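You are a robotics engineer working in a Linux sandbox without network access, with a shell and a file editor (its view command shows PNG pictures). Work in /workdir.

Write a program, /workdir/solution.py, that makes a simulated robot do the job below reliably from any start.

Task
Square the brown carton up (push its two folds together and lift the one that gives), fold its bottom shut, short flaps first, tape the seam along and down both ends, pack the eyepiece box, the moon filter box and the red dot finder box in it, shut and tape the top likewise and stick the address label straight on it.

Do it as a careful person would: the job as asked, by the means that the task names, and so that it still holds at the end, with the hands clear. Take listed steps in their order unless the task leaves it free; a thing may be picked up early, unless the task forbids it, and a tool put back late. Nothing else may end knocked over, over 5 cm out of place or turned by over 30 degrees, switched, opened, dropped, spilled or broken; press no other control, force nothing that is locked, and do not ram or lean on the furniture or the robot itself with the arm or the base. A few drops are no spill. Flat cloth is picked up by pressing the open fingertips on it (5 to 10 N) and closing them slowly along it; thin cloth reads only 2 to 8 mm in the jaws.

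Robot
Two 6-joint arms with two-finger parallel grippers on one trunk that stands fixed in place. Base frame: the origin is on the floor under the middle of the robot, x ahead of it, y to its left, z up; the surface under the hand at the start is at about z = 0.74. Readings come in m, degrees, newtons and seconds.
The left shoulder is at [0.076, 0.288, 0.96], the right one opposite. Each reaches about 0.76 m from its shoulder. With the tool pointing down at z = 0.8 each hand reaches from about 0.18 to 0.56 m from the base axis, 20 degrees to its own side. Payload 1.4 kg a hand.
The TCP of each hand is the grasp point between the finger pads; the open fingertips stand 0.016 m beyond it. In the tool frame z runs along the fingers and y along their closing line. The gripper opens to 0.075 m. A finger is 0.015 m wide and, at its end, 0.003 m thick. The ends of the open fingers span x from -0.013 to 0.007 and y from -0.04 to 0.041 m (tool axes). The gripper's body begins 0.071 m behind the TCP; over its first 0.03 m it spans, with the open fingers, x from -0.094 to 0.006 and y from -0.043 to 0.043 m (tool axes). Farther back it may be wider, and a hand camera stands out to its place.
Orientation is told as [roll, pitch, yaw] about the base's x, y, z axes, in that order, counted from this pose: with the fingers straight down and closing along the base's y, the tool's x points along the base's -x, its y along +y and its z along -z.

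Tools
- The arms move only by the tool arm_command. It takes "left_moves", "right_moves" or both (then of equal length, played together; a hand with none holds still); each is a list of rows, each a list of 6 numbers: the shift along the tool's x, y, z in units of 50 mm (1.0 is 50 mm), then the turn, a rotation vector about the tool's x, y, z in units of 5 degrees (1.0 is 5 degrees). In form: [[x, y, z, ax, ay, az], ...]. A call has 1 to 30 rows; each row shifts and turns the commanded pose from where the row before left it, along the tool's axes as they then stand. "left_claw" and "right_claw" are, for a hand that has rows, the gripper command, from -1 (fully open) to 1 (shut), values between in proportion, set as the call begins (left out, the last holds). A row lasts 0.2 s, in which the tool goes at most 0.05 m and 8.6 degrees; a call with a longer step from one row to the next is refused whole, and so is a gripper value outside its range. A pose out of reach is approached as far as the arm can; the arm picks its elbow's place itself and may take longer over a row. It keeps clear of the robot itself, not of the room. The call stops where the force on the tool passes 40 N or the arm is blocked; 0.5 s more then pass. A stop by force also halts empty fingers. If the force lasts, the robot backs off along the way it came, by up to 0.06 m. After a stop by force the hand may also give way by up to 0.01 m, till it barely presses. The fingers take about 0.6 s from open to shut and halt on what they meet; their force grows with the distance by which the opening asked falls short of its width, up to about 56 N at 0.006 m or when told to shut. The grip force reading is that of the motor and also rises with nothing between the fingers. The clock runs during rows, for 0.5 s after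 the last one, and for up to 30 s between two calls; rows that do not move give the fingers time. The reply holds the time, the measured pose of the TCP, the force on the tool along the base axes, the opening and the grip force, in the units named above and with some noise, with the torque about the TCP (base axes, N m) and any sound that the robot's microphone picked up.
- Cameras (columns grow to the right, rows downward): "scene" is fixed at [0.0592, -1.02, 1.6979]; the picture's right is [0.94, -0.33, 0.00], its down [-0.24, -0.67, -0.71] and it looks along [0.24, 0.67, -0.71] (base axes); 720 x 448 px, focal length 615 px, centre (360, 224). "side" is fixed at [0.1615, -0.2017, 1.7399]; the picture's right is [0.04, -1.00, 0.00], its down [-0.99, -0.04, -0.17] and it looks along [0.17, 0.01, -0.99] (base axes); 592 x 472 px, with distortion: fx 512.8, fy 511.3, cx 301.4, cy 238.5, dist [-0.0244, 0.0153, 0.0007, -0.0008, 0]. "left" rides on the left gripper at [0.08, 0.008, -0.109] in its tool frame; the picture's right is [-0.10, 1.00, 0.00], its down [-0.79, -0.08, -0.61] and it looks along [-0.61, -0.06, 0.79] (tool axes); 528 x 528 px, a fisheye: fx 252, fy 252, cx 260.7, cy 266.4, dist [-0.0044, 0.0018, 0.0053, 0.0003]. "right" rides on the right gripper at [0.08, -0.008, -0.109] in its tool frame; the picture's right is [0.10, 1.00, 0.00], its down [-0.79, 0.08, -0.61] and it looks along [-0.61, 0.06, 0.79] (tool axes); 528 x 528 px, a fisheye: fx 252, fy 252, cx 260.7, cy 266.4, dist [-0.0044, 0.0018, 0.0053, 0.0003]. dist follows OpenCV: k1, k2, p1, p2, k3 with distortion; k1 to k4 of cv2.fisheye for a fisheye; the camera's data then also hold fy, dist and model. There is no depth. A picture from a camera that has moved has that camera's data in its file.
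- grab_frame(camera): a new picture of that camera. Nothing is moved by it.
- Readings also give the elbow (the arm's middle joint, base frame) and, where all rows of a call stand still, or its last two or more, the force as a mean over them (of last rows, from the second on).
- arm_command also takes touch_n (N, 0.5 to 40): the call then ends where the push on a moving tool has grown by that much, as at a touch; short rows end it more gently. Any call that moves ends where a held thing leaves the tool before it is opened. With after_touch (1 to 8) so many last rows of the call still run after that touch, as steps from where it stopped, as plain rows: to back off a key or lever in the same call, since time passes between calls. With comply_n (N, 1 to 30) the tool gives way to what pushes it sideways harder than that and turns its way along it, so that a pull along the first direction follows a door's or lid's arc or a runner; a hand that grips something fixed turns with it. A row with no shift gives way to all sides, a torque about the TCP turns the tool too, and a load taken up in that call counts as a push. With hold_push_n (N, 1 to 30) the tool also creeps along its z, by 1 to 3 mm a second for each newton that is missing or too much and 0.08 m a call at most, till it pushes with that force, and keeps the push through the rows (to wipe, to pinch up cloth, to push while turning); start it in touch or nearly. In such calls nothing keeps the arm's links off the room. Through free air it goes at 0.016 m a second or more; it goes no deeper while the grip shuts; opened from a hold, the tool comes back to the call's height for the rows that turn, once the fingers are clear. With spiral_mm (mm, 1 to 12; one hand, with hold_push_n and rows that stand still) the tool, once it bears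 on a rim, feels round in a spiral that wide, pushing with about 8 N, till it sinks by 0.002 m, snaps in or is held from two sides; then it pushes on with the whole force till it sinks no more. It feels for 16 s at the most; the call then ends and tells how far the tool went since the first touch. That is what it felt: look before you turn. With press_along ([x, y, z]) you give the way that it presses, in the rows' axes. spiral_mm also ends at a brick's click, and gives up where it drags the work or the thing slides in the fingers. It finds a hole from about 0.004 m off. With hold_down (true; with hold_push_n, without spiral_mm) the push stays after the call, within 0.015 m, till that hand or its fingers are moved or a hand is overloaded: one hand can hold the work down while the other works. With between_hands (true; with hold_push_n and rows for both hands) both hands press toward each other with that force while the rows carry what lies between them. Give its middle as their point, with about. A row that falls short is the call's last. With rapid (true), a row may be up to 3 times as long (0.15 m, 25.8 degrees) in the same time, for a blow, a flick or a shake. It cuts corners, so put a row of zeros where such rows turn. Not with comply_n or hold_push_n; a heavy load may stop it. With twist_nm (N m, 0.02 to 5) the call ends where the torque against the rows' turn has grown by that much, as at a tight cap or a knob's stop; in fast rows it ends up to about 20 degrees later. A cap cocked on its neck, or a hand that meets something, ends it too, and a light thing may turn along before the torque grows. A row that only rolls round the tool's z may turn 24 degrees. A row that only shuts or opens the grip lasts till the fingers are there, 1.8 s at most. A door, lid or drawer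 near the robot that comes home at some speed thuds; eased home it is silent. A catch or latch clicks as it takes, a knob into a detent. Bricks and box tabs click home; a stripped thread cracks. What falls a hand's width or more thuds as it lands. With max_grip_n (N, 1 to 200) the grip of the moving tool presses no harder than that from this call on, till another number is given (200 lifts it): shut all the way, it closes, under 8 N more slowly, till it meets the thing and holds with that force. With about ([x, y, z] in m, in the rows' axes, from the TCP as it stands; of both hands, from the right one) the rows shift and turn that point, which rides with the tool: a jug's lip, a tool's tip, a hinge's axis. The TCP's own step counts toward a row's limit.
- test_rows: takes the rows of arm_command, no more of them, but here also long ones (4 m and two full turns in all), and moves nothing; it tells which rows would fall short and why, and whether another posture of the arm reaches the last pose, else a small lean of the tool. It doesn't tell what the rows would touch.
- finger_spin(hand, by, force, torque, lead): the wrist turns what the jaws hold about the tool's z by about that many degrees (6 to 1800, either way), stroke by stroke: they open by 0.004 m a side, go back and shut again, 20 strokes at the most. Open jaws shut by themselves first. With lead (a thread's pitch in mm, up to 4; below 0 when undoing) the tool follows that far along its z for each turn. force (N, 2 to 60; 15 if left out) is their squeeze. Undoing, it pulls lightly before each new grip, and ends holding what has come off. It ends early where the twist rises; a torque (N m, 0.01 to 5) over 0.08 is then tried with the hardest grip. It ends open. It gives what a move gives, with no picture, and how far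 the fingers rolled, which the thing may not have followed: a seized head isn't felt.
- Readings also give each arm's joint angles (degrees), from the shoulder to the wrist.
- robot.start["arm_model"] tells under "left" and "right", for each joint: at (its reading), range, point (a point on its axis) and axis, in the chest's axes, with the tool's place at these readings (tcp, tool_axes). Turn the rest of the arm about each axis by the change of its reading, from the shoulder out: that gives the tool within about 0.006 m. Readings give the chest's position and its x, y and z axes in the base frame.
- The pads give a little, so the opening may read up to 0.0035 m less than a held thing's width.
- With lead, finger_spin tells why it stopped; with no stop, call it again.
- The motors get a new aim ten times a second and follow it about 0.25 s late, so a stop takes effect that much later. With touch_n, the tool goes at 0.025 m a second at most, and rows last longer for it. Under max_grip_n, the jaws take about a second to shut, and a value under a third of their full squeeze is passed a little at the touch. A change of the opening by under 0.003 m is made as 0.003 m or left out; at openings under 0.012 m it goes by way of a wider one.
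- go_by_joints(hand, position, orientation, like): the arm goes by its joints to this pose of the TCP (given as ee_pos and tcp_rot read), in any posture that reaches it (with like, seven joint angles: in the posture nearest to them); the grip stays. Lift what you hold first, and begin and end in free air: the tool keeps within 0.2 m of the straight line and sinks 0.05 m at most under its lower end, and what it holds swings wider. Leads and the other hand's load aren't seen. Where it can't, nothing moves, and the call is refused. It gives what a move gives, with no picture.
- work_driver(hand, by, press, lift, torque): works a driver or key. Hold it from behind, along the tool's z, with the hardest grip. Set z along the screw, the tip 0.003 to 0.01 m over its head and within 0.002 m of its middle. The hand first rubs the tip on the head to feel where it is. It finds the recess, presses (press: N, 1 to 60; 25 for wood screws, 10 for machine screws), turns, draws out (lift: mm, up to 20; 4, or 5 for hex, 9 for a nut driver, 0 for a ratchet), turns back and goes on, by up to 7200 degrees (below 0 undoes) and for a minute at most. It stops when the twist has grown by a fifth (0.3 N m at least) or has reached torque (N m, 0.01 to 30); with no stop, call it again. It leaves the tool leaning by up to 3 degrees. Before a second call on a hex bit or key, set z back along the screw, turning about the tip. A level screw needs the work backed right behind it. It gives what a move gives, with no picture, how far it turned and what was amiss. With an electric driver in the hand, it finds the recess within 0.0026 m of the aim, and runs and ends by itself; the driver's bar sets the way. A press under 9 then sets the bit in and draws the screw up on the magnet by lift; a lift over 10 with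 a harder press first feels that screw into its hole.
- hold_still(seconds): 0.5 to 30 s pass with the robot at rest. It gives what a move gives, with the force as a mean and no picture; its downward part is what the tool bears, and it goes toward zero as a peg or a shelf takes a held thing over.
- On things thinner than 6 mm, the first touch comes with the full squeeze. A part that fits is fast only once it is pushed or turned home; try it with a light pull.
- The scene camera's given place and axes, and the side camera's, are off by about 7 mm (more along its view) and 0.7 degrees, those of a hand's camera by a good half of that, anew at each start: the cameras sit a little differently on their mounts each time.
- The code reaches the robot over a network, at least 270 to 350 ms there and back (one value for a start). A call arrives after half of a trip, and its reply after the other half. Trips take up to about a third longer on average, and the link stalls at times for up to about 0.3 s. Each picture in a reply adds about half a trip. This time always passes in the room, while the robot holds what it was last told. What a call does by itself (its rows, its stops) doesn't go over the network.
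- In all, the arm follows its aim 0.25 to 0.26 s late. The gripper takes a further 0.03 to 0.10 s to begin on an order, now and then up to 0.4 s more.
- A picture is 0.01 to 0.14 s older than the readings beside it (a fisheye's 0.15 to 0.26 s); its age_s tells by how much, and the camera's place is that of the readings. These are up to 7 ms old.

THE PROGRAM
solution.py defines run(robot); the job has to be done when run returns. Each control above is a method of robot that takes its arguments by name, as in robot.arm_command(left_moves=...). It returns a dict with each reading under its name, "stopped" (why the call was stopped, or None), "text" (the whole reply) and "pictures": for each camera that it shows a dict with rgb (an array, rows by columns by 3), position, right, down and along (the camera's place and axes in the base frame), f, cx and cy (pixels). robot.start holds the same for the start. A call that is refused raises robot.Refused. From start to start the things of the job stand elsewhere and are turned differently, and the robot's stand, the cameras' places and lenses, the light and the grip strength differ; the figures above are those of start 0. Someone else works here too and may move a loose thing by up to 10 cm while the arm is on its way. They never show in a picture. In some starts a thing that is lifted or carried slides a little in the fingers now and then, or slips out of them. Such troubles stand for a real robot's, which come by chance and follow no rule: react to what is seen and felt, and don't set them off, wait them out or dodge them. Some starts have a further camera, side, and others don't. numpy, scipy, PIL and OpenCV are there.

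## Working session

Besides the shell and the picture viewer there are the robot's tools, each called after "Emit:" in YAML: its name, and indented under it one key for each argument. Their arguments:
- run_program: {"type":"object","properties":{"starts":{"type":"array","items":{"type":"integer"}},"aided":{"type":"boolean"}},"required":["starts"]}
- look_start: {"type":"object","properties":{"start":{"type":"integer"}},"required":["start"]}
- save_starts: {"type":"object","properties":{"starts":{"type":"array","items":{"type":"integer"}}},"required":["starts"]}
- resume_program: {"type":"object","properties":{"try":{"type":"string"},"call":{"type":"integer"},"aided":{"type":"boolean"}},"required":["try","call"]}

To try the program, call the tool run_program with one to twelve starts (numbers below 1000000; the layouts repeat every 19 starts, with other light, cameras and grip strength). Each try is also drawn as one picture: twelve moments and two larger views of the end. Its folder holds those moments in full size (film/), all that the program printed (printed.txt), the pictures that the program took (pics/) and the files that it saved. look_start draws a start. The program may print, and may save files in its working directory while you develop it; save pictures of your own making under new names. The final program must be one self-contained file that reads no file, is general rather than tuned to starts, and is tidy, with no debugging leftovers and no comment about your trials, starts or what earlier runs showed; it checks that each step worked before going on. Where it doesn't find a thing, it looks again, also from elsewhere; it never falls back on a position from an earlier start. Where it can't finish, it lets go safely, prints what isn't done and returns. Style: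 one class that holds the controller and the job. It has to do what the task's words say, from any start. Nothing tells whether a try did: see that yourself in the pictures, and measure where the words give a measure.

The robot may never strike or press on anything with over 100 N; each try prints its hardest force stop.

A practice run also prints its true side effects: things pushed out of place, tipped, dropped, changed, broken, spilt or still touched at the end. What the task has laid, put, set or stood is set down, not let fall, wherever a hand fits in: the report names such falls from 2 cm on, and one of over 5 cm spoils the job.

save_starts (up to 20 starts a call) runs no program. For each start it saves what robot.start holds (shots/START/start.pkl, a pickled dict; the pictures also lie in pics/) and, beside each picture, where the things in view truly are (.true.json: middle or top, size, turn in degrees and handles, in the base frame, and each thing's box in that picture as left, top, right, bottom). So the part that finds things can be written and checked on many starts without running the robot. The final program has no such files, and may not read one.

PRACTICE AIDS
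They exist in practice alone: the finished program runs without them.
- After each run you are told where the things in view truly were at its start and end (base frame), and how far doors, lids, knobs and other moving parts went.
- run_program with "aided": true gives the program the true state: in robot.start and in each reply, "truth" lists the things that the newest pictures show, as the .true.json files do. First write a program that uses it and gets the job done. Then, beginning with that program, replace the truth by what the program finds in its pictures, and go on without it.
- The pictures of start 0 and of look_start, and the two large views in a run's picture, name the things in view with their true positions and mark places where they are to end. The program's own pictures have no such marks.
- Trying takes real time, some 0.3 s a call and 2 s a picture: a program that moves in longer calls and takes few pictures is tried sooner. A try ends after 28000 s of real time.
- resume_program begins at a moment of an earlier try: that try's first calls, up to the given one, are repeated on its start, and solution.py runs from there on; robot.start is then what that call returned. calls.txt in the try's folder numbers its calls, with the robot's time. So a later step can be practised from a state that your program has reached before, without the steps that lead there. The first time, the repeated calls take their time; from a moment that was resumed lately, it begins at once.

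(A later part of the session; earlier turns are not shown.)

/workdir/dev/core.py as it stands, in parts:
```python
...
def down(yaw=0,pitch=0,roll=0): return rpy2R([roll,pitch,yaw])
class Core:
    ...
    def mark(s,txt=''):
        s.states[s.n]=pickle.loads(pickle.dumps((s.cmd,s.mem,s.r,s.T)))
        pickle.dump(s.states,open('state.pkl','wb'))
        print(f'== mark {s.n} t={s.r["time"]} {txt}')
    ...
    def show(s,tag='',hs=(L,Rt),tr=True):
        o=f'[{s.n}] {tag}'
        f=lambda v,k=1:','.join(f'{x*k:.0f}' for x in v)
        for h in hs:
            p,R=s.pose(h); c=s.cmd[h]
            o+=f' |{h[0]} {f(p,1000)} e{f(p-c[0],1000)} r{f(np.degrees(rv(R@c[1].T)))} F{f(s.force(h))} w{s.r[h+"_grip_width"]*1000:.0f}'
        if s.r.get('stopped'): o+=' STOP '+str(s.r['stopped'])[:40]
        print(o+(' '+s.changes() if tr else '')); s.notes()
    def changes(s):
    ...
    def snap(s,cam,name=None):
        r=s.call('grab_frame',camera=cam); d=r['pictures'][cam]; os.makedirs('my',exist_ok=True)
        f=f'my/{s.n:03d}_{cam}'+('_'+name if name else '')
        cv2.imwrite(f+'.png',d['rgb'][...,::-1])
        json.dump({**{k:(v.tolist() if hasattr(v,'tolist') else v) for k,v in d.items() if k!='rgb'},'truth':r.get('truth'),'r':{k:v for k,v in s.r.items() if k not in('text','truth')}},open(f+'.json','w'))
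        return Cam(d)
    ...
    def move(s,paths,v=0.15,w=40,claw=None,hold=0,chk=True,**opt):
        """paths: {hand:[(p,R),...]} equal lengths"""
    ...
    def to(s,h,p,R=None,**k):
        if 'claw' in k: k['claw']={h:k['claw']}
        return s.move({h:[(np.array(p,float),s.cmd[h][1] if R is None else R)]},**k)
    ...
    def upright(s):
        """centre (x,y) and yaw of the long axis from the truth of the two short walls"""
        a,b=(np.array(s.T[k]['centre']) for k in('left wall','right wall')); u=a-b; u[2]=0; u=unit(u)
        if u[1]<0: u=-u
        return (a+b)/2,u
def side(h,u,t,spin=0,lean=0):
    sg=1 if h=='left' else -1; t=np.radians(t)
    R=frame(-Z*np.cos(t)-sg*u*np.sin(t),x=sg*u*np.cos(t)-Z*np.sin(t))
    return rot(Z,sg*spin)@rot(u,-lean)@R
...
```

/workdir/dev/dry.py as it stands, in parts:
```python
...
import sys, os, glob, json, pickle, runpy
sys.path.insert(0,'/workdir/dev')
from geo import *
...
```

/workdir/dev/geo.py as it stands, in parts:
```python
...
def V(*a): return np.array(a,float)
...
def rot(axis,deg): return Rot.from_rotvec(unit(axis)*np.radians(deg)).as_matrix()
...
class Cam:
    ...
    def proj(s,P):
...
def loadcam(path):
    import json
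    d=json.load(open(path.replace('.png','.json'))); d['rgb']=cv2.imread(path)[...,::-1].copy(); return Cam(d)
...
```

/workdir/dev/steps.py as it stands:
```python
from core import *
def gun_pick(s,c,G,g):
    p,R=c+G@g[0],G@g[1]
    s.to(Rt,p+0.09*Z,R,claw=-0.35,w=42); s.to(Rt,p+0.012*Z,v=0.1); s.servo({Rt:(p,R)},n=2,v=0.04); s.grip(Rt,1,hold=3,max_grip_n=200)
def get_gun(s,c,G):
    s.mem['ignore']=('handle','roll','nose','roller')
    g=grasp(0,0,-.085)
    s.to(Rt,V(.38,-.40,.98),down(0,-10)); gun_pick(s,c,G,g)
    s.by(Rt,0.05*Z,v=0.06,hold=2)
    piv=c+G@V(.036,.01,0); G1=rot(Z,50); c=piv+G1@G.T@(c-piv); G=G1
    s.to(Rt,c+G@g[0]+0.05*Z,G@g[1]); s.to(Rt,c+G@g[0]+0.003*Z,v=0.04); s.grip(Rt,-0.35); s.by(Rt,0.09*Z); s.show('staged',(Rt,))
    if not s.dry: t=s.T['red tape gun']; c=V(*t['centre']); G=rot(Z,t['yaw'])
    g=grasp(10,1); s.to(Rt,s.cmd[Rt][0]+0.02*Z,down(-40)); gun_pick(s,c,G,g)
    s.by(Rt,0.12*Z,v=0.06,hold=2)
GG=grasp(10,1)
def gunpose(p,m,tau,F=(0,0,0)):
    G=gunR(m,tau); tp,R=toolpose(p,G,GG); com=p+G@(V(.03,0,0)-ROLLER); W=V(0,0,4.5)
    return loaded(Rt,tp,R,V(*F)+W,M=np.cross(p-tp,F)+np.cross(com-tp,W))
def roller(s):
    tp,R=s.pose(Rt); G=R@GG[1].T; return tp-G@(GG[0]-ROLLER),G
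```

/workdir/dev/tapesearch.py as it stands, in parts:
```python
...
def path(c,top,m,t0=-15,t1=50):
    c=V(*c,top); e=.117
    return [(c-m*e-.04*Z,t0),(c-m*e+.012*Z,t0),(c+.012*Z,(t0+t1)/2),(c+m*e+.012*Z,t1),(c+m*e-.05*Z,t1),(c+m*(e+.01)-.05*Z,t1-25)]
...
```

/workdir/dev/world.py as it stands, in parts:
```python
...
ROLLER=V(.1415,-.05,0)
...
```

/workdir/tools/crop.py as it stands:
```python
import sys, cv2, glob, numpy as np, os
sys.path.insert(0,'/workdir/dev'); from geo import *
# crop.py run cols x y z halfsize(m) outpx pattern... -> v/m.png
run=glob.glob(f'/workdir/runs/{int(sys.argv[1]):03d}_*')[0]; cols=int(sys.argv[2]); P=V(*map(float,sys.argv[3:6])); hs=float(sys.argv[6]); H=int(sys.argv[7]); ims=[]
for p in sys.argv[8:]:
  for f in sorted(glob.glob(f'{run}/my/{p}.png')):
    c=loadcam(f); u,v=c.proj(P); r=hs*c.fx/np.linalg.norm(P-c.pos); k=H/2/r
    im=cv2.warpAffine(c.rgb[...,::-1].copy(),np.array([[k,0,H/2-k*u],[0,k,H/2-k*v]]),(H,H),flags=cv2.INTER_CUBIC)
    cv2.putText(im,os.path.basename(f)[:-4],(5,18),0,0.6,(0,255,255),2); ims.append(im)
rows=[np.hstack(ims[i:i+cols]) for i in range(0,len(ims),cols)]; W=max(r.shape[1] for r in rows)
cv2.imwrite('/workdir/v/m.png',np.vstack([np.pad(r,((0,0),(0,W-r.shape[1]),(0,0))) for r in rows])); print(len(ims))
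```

Emit:
resume_program:
  try: "035_start4"
  call: 177
  aided: true

```text
start 4: the program ran to its end; ended at 406 s after 23 calls; force stops 0; side effects: parcel gun is still touched; picture: runs/038_start4/film.png
truly, at the start (base frame, m): brown carton middle [0.44, -0.12, 0.742], turned -90.0 degrees; eyepiece box middle [0.439, 0.325, 0.771], turned -99.0 degrees; brown carton inside top [0.395, -0.12, 0.818], turned -90.0 degrees; moon filter box middle [0.428, 0.256, 0.761], turned -99.0 degrees; red dot finder box middle [0.417, 0.187, 0.769], turned -99.0 degrees; address label middle [0.564, 0.16, 0.815], turned -90.0 degrees; brown carton left bottom flap middle [0.355, -0.09, 0.748], turned to 0.0 degrees (shut 90.0, open 0.0); brown carton front bottom flap middle [0.351, -0.12, 0.742], turned to 0.0 degrees (shut 90.0, open 0.0); goods board middle [0.428, 0.256, 0.744], turned -99.0 degrees; brown carton left wall middle [0.44, -0.09, 0.748], turned to 2.0 degrees (shut 90.0, open 0.0); brown carton back bottom flap middle [0.351, -0.27, 0.751], turned to 0.0 degrees (shut 90.0, open 0.0); brown carton right bottom flap middle [0.355, -0.3, 0.744], turned to -0.0 degrees (shut 90.0, open 0.0); brown carton back wall middle [0.44, -0.27, 0.751], turned to 178.0 degrees (shut 90.0, open 0.0); brown carton left top flap middle [0.525, -0.09, 0.748], turned to 0.0 degrees (shut 90.0, open 0.0); brown carton front top flap middle [0.529, -0.12, 0.742], turned to 0.0 degrees (shut 90.0, open 0.0); brown carton right wall middle [0.44, -0.3, 0.744], turned to 2.0 degrees (shut 90.0, open 0.0)
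truly, at the end (base frame, m): brown carton middle [0.305, -0.105, 0.866], turned -100.0 degrees; eyepiece box middle [0.439, 0.325, 0.771], turned -99.0 degrees; brown carton inside top [0.381, -0.118, 0.911], turned -100.0 degrees; moon filter box middle [0.428, 0.256, 0.761], turned -99.0 degrees; red dot finder box middle [0.417, 0.187, 0.769], turned -99.0 degrees; address label middle [0.564, 0.16, 0.815], turned -90.0 degrees; red tape gun middle [0.41, 0.049, 1.001], turned -102.0 degrees; brown carton left bottom flap middle [0.393, -0.051, 0.913], turned to 90.0 degrees (shut 90.0, open 0.0); brown carton left wall middle [0.399, -0.013, 0.866], turned to 90.0 degrees (shut 90.0, open 0.0); goods board middle [0.428, 0.256, 0.744], turned -99.0 degrees; brown carton back bottom flap middle [0.419, -0.125, 0.917], turned to 90.3 degrees (shut 90.0, open 0.0); brown carton front bottom flap middle [0.343, -0.112, 0.917], turned to 90.1 degrees (shut 90.0, open 0.0); brown carton left top flap middle [0.399, -0.014, 0.782], turned to 1.1 degrees (shut 90.0, open 0.0); brown carton back wall middle [0.457, -0.131, 0.866], turned to 90.0 degrees (shut 90.0, open 0.0); brown carton right bottom flap middle [0.369, -0.186, 0.913], turned to 90.0 degrees (shut 90.0, open 0.0); label feeder middle [0.59, 0.16, 0.777], turned -90.0 degrees
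truly, parts that move: brown carton left bottom flap turns from 90 (shut) to 0 (open) degrees: 0 at the start, 0 to 90 on the way, 90 at the end; brown carton front bottom flap turns from 90 (shut) to 0 (open) degrees: 0 at the start, 0 to 90.2 on the way, 90.1 at the end; brown carton left wall turns from 90 (shut) to 0 (open) degrees: 2 at the start, 2 to 90.5 on the way, 90 at the end; brown carton back bottom flap turns from 90 (shut) to 0 (open) degrees: 0 at the start, 0 to 90.3 on the way, 90.3 at the end; brown carton right bottom flap turns from 90 (shut) to 0 (open) degrees: -0 at the start, -0 to 90 on the way, 90 at the end; brown carton back wall turns from 90 (shut) to 0 (open) degrees: 178 at the start, 89.5 to 178 on the way, 90 at the end; brown carton left top flap turns from 90 (shut) to 0 (open) degrees: 0 at the start, 0 to 1.1 on the way, 1.1 at the end; brown carton front top flap turns from 90 (shut) to 0 (open) degrees: 0 at the start, 0 to 1.7 on the way, 1.3 at the end
[179] hold |l 394,-31,934 e22,-37,67 r-12,-8,-2 F-0,0,15 w67 lB=90 fB=89 bB=90 rB=90 bT=0
[180]  roller [-139.    4.  871.] tau -10 |r 354,-299,1061 e-4,1,-33 r-1,7,0 F-0,0,-3 w22 G=342,-310,1010,79,90
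[181] press roller [-119.    1.  868.] tau -11 |r 356,-281,1058 e-8,-17,-46 r-6,10,-4 F-1,-4,-4 w22 G=343,-294,1007,81,90
[182] up roller [-120.    1.  901.] tau -10 |r 357,-280,1091 e-6,-11,-48 r-5,9,-2 F-1,-2,-6 w22 G=343,-293,1041,82,90
[183] edge roller [-108.   -2.  926.] tau -6 |r 361,-255,1119 e-3,-0,-33 r-2,6,0 F-0,-0,-5 w22 G=347,-270,1071,97,89
[184] top roller [-77.  -6. 924.] tau -4 |r 367,-219,1118 e-1,-1,-10 r-1,1,-0 F-1,-1,-3 w22 G=353,-235,1071,143,89
[185] top roller [-11.  -7. 924.] tau -9 |r 376,-168,1115 e1,-2,-2 r0,0,-0 F-1,-1,-1 w22 G=362,-181,1067,95,89
     > heard: rip, rip
[187] rel |l 398,-7,983 e-4,-2,-13 r1,1,0 F-1,-0,-1 w67 
== mark 187 t=382.2 
[191] top roller [ 55.  -6. 924.] tau 1 |r 395,-70,1120 e1,-0,-6 r1,1,-0 F-0,-2,-3 w22 G=380,-90,1076,-111,89 goods=428,256,744,-99,0 label=590,160,777,-90,0
     > heard: rip, rip
[192] top roller [132.  -9. 906.] tau 14 |r 417,49,1100 e2,5,-21 r-0,3,2 F-0,-3,-6 w22 C=305,-105,866,-100,90 G=400,21,1061,-105,88
     > heard: snap, rip
== mark 193 t=395.4 
[194] edge roller [127.  -2. 917.] tau 26 |r 426,81,1101 e4,7,-18 r2,2,2 F-1,-4,-6 w22 G=408,48,1069,-102,89
[195] edge roller [113.  -1. 908.] tau 31 |r 428,84,1084 e5,7,-21 r2,2,2 F-0,-3,-5 w22 G=409,48,1057,-102,89
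[197] down roller [114.   0. 878.] tau 32 |r 429,86,1054 e6,9,-26 r1,3,2 F1,3,-3 w22 G=410,50,1027,-102,89
[198] down roller [113.  -1. 853.] tau 32 |r 428,86,1028 e5,9,-27 r1,3,2 F0,2,-4 w22 G=410,49,1001,-102,89
== mark 200 t=404.9
```

```bash
cd /workdir; python3 tools/crop.py 38 3 .39 -.07 .91 .18 440 '*scene' '*left'
```

```text
6
```

View /workdir/v/m.png

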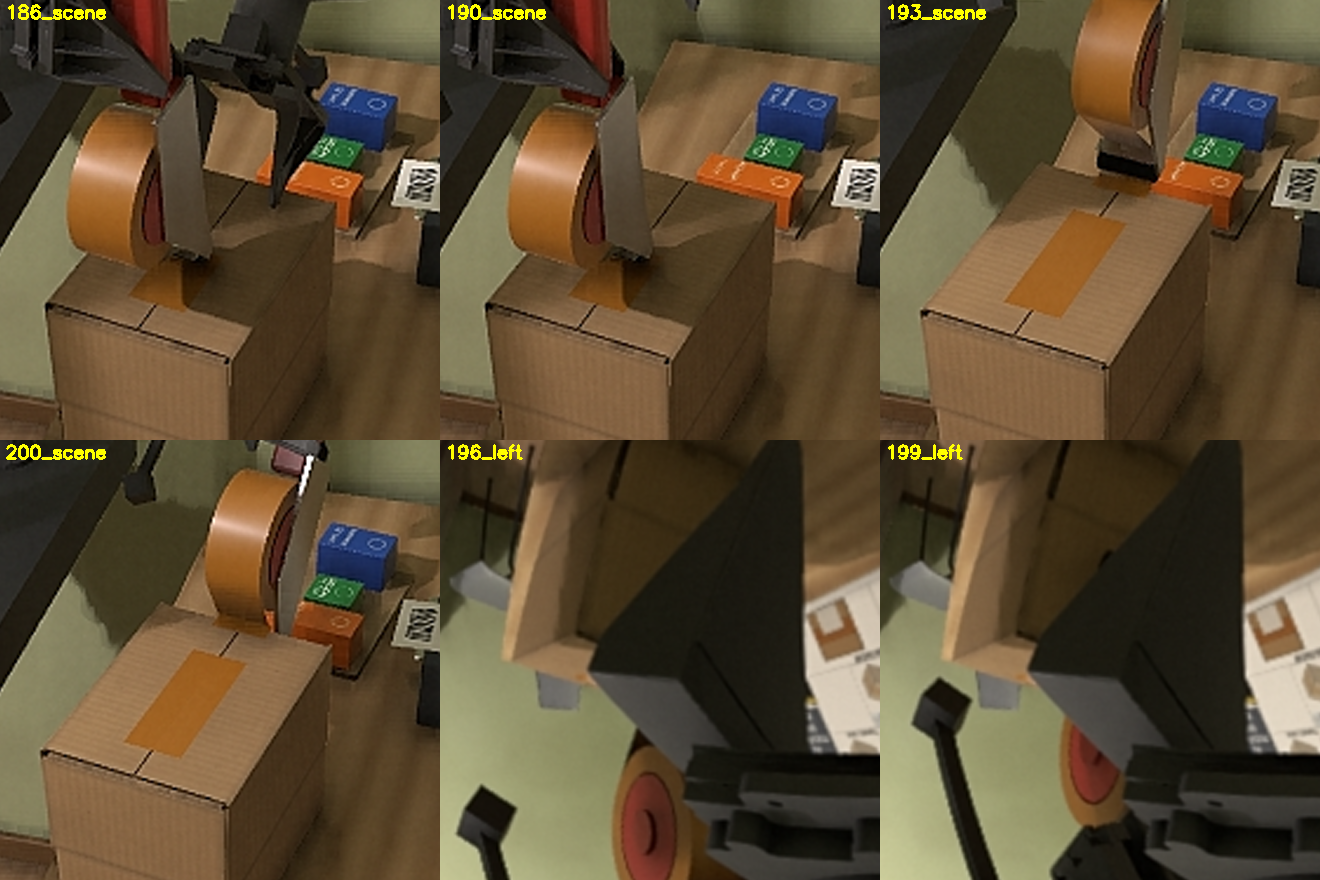

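```bash
cd /workdir
cat > /tmp/a.py <<'E'
import sys; sys.path.insert(0,'/workdir/dev')
from geo import *
import json
f='/workdir/runs/038_start4/my/193_scene.png'; cam=loadcam(f); T={t['name'].replace('brown carton ',''):t for t in json.load(open(f[:-3]+'json'))['truth']}
u=rot(Z,80)@X; n=np.cross(u,Z); c=V(.381,-.118,.9205)
a,b=np.meshgrid(np.arange(-.15,.17,.0004),np.arange(-.1,.1,.0004)); uv=cam.proj(c+a[...,None]*u+b[...,None]*n).astype('f4')
im=cv2.remap(cam.rgb[...,::-1].copy(),uv[...,0],uv[...,1],cv2.INTER_CUBIC)
for k in range(-140,170,20): x=int((k/1000+.15)/.0004); cv2.line(im,(x,0),(x,15),(0,255,255)); cv2.putText(im,str(k),(x-12,30),0,.4,(0,255,255))
cv2.imwrite('/workdir/v/m.png',im)
E
python3 /tmp/a.py
cat > solution.py <<'E'
import sys; sys.path.insert(0,'/workdir/dev')
from steps import *
import world
def run(robot):
    s=Core(robot); s.changes(); world.ROLLER[:]=(.1455,-.0355,0)
    c,u=s.upright(); c[2]=0; n=np.cross(u,Z); s.show('start')
    def go(a,z,tau,F=(0,0,0),tag='',**k):
        s.move({Rt:[gunpose(c+a*u+z*Z,u,tau,F)]},hold=1,**k); r,G=roller(s); r=r-c
        s.show(f'{tag} roller {V(r@u,r@n,r[2])*1000//1} tau {np.degrees(np.arcsin(-G[:,0]@u)):.0f}',(Rt,))
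    s.to(L,V(.40,.25,1.0),side(L,u,50,20)); s.to(L,V(.33,.25,.90),down(-45,-30),claw=1)
    for a,tau in((-.015,0),(-.01,8),(-.005,16),(0,24),(.005,32),(.01,40),(.03,40),(.05,40),(.07,40),(.085,40),(.1,40)): go(a,.9325,tau,-5*Z,'top',v=.04,w=20)
    s.snap('scene'); s.snap(L); s.mark()
E
python3 dev/dry.py 38 187
```

```text
resume 038_start4 187
dry ok, t= 406.6
```

View /workdir/v/m.png

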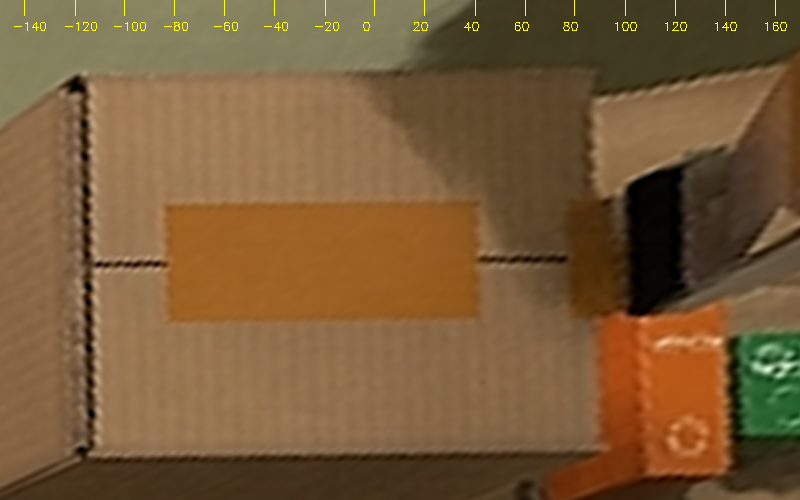

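```bash
cd /workdir; sed -i 's/go(a,.9325,tau,-5\*Z/go(a,.924,tau,-7*Z/' solution.py; python3 dev/dry.py 38 187
```

```text
resume 038_start4 187
dry ok, t= 406.8
```

Emit:
resume_program:
  try: "038_start4"
  call: 187
  aided: true

```text
start 4: the program ran to its end; ended at 407 s after 15 calls; force stops 0; side effects: parcel gun is still touched; picture: runs/039_start4/film.png
truly, at the start (base frame, m): brown carton middle [0.44, -0.12, 0.742], turned -90.0 degrees; eyepiece box middle [0.439, 0.325, 0.771], turned -99.0 degrees; brown carton inside top [0.395, -0.12, 0.818], turned -90.0 degrees; moon filter box middle [0.428, 0.256, 0.761], turned -99.0 degrees; red dot finder box middle [0.417, 0.187, 0.769], turned -99.0 degrees; address label middle [0.564, 0.16, 0.815], turned -90.0 degrees; brown carton left bottom flap middle [0.355, -0.09, 0.748], turned to 0.0 degrees (shut 90.0, open 0.0); brown carton front bottom flap middle [0.351, -0.12, 0.742], turned to 0.0 degrees (shut 90.0, open 0.0); goods board middle [0.428, 0.256, 0.744], turned -99.0 degrees; brown carton left wall middle [0.44, -0.09, 0.748], turned to 2.0 degrees (shut 90.0, open 0.0); brown carton back bottom flap middle [0.351, -0.27, 0.751], turned to 0.0 degrees (shut 90.0, open 0.0); brown carton right bottom flap middle [0.355, -0.3, 0.744], turned to -0.0 degrees (shut 90.0, open 0.0); brown carton back wall middle [0.44, -0.27, 0.751], turned to 178.0 degrees (shut 90.0, open 0.0); brown carton left top flap middle [0.525, -0.09, 0.748], turned to 0.0 degrees (shut 90.0, open 0.0); brown carton front top flap middle [0.529, -0.12, 0.742], turned to 0.0 degrees (shut 90.0, open 0.0); brown carton right wall middle [0.44, -0.3, 0.744], turned to 2.0 degrees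 (shut 90.0, open 0.0)
truly, at the end (base frame, m): brown carton middle [0.307, -0.098, 0.866], turned -100.0 degrees; eyepiece box middle [0.439, 0.325, 0.771], turned -99.0 degrees; brown carton inside top [0.383, -0.111, 0.911], turned -100.0 degrees; moon filter box middle [0.428, 0.256, 0.761], turned -99.0 degrees; red dot finder box middle [0.417, 0.187, 0.769], turned -99.0 degrees; address label middle [0.564, 0.16, 0.815], turned -90.0 degrees; red tape gun middle [0.414, 0.072, 1.043], turned -101.0 degrees; goods board middle [0.428, 0.256, 0.744], turned -99.0 degrees; brown carton left bottom flap middle [0.395, -0.043, 0.913], turned to 90.0 degrees (shut 90.0, open 0.0); brown carton left wall middle [0.402, -0.006, 0.866], turned to 90.0 degrees (shut 90.0, open 0.0); brown carton back bottom flap middle [0.421, -0.118, 0.917], turned to 90.2 degrees (shut 90.0, open 0.0); brown carton front bottom flap middle [0.345, -0.104, 0.917], turned to 90.3 degrees (shut 90.0, open 0.0); brown carton left top flap middle [0.402, -0.007, 0.782], turned to 1.1 degrees (shut 90.0, open 0.0); label feeder middle [0.59, 0.16, 0.777], turned -90.0 degrees; brown carton back wall middle [0.459, -0.124, 0.866], turned to 90.0 degrees (shut 90.0, open 0.0); brown carton right bottom flap middle [0.371, -0.179, 0.913], turned to 90.0 degrees (shut 90.0, open 0.0)
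truly, parts that move: brown carton left bottom flap turns from 90 (shut) to 0 (open) degrees: 0 at the start, 0 to 90 on the way, 90 at the end; brown carton front bottom flap turns from 90 (shut) to 0 (open) degrees: 0 at the start, 0 to 90.3 on the way, 90.3 at the end; brown carton left wall turns from 90 (shut) to 0 (open) degrees: 2 at the start, 2 to 90.5 on the way, 90 at the end; brown carton back bottom flap turns from 90 (shut) to 0 (open) degrees: 0 at the start, 0 to 90.3 on the way, 90.2 at the end; brown carton right bottom flap turns from 90 (shut) to 0 (open) degrees: -0 at the start, -0 to 90 on the way, 90 at the end; brown carton back wall turns from 90 (shut) to 0 (open) degrees: 178 at the start, 89.5 to 178 on the way, 90 at the end; brown carton left top flap turns from 90 (shut) to 0 (open) degrees: 0 at the start, 0 to 1.1 on the way, 1.1 at the end; brown carton front top flap turns from 90 (shut) to 0 (open) degrees: 0 at the start, 0 to 1.7 on the way, 1.3 at the end
[187] start |l 398,-7,984 e-4,-2,-13 r1,1,0 F0,-0,-3 w67 |r 376,-168,1115 e1,-1,-2 r0,0,-0 F0,-1,-2 w22 
[190] top roller [ -8.  -1. 923.] tau -2 |r 383,-142,1118 e4,5,17 r6,-4,-0 F0,-1,1 w22 G=368,-160,1073,-107,90 goods=428,256,744,-99,0
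[191] top roller [ -6.   0. 923.] tau 7 |r 389,-113,1120 e3,0,14 r4,-3,-1 F0,-0,1 w22 G=373,-137,1079,-101,90
[192] top roller [ -4.   2. 923.] tau 15 |r 396,-83,1117 e3,-4,11 r2,-2,-1 F0,-2,2 w22 G=379,-113,1081,-101,90
[193] top roller [ -2.   1. 923.] tau 23 |r 400,-53,1110 e1,-8,9 r-0,-1,-1 F-1,-2,3 w22 G=382,-88,1079,-101,90
     > heard: rip
[194] top roller [  1.   1. 924.] tau 32 |r 407,-24,1099 e0,-11,7 r-3,0,-2 F-1,-2,3 w22 G=387,-63,1074,-102,90
[195] top roller [  5.   1. 924.] tau 40 |r 413,4,1085 e0,-14,6 r-5,1,-2 F-2,-1,2 w22 G=392,-38,1067,-102,90 label=590,160,777,-90,0
[196] top roller [ 20.   0. 924.] tau 41 |r 415,22,1083 e-1,-15,5 r-6,1,-1 F-1,-3,1 w22 G=395,-20,1065,-102,90
     > heard: rip
[197] top roller [ 42.   0. 924.] tau 41 |r 419,44,1083 e-1,-14,6 r-6,1,-1 F0,-3,1 w22 G=398,2,1065,-102,90
     > heard: rip
[198] top roller [ 63.   2. 924.] tau 41 |r 424,62,1084 e0,-15,7 r-5,1,-1 F-0,-4,1 w22 G=403,21,1066,-101,90
     > heard: rip
[199] top roller [ 81.   3. 925.] tau 41 |r 428,79,1085 e2,-14,8 r-5,1,-1 F0,-4,1 w22 G=408,38,1066,-101,90
     > heard: rip
[200] top roller [126.   1. 898.] tau 36 |r 433,110,1067 e4,3,-9 r-0,2,0 F-0,-1,-4 w22 G=414,71,1043,-101,89
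     > heard: rip
== mark 202 t=406.5
```

```bash
cd /workdir; python3 tools/crop.py 39 3 .39 -.07 .91 .18 440 '*scene' '*left'
```

```text
2
```

View /workdir/v/m.png

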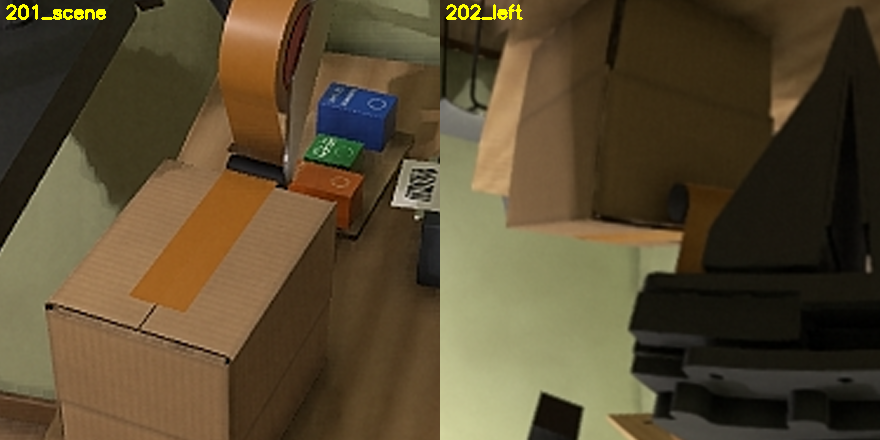

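```bash
cd /workdir
cat > solution.py <<'E'
import sys; sys.path.insert(0,'/workdir/dev')
from steps import *
import world
def run(robot):
    s=Core(robot); s.changes(); world.ROLLER[:]=(.1455,-.0355,0)
    c,u=s.upright(); c[2]=0; n=np.cross(u,Z); s.show('start')
    def go(a,z,tau,F=(0,0,0),tag='',**k):
        s.move({Rt:[gunpose(c+a*u+z*Z,u,tau,F)]},hold=1,**k); r,G=roller(s); r=r-c
        s.show(f'{tag} roller {V(r@u,r@n,r[2])*1000//1} tau {np.degrees(np.arcsin(-G[:,0]@u)):.0f}',(Rt,))
    s.to(L,V(.33,.26,.88),down(-10,-15),claw=1)
    for a,tau in((.0,15),(.04,35),(.07,44),(.085,44),(.095,44)): go(a,.924,tau,-6*Z,'top',v=.04,w=25)
    s.mark()
    for a,z,F in((.105,.926,-3*Z),(.112,.922,-1.5*Z),(.117,.914,-Z),(.115,.902,-Z),(.110,.89,-Z),(.105,.878,-Z),(.10,.866,-Z)): go(a,z,44,F,'edge',v=.03)
    s.snap(L); go(.15,.87,44,v=.03); go(.17,.96,30); go(.0,.99,0); s.to(L,V(.40,.15,.90),side(L,u,40,20)); s.snap(L); s.snap('scene'); s.mark()
E
python3 dev/dry.py 38 187
```

```text
resume 038_start4 187
RuntimeError: no ik right [0.429 0.113 1.079] [-79.806 -45.106  65.5  ]
 [' "/workdir/solution.py", line 13, in run', 'le "/workdir/solution.py", line 8, in go', 'rkdir/dev/steps.py", line 18, in gunpose', 'workdir/dev/geo.py", line 121, in loaded']
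   !! 191 arms -1
   !! 192 arms -10
```

```bash
cd /workdir; ls; ls dev tools; ls runs | tail -5
```

```text
dev
pics
runs
shots
solution.py
start0
tools
v
dev:
__pycache__
core.py
dry.py
flipsearch.py
geo.py
pick.py
resume.txt
steps.py
tapesearch.py
world.py

tools:
crop.py
mont.py
p.sh
tips.py
up.py
035_start4
036_start4
037_start4
038_start4
039_start4
```

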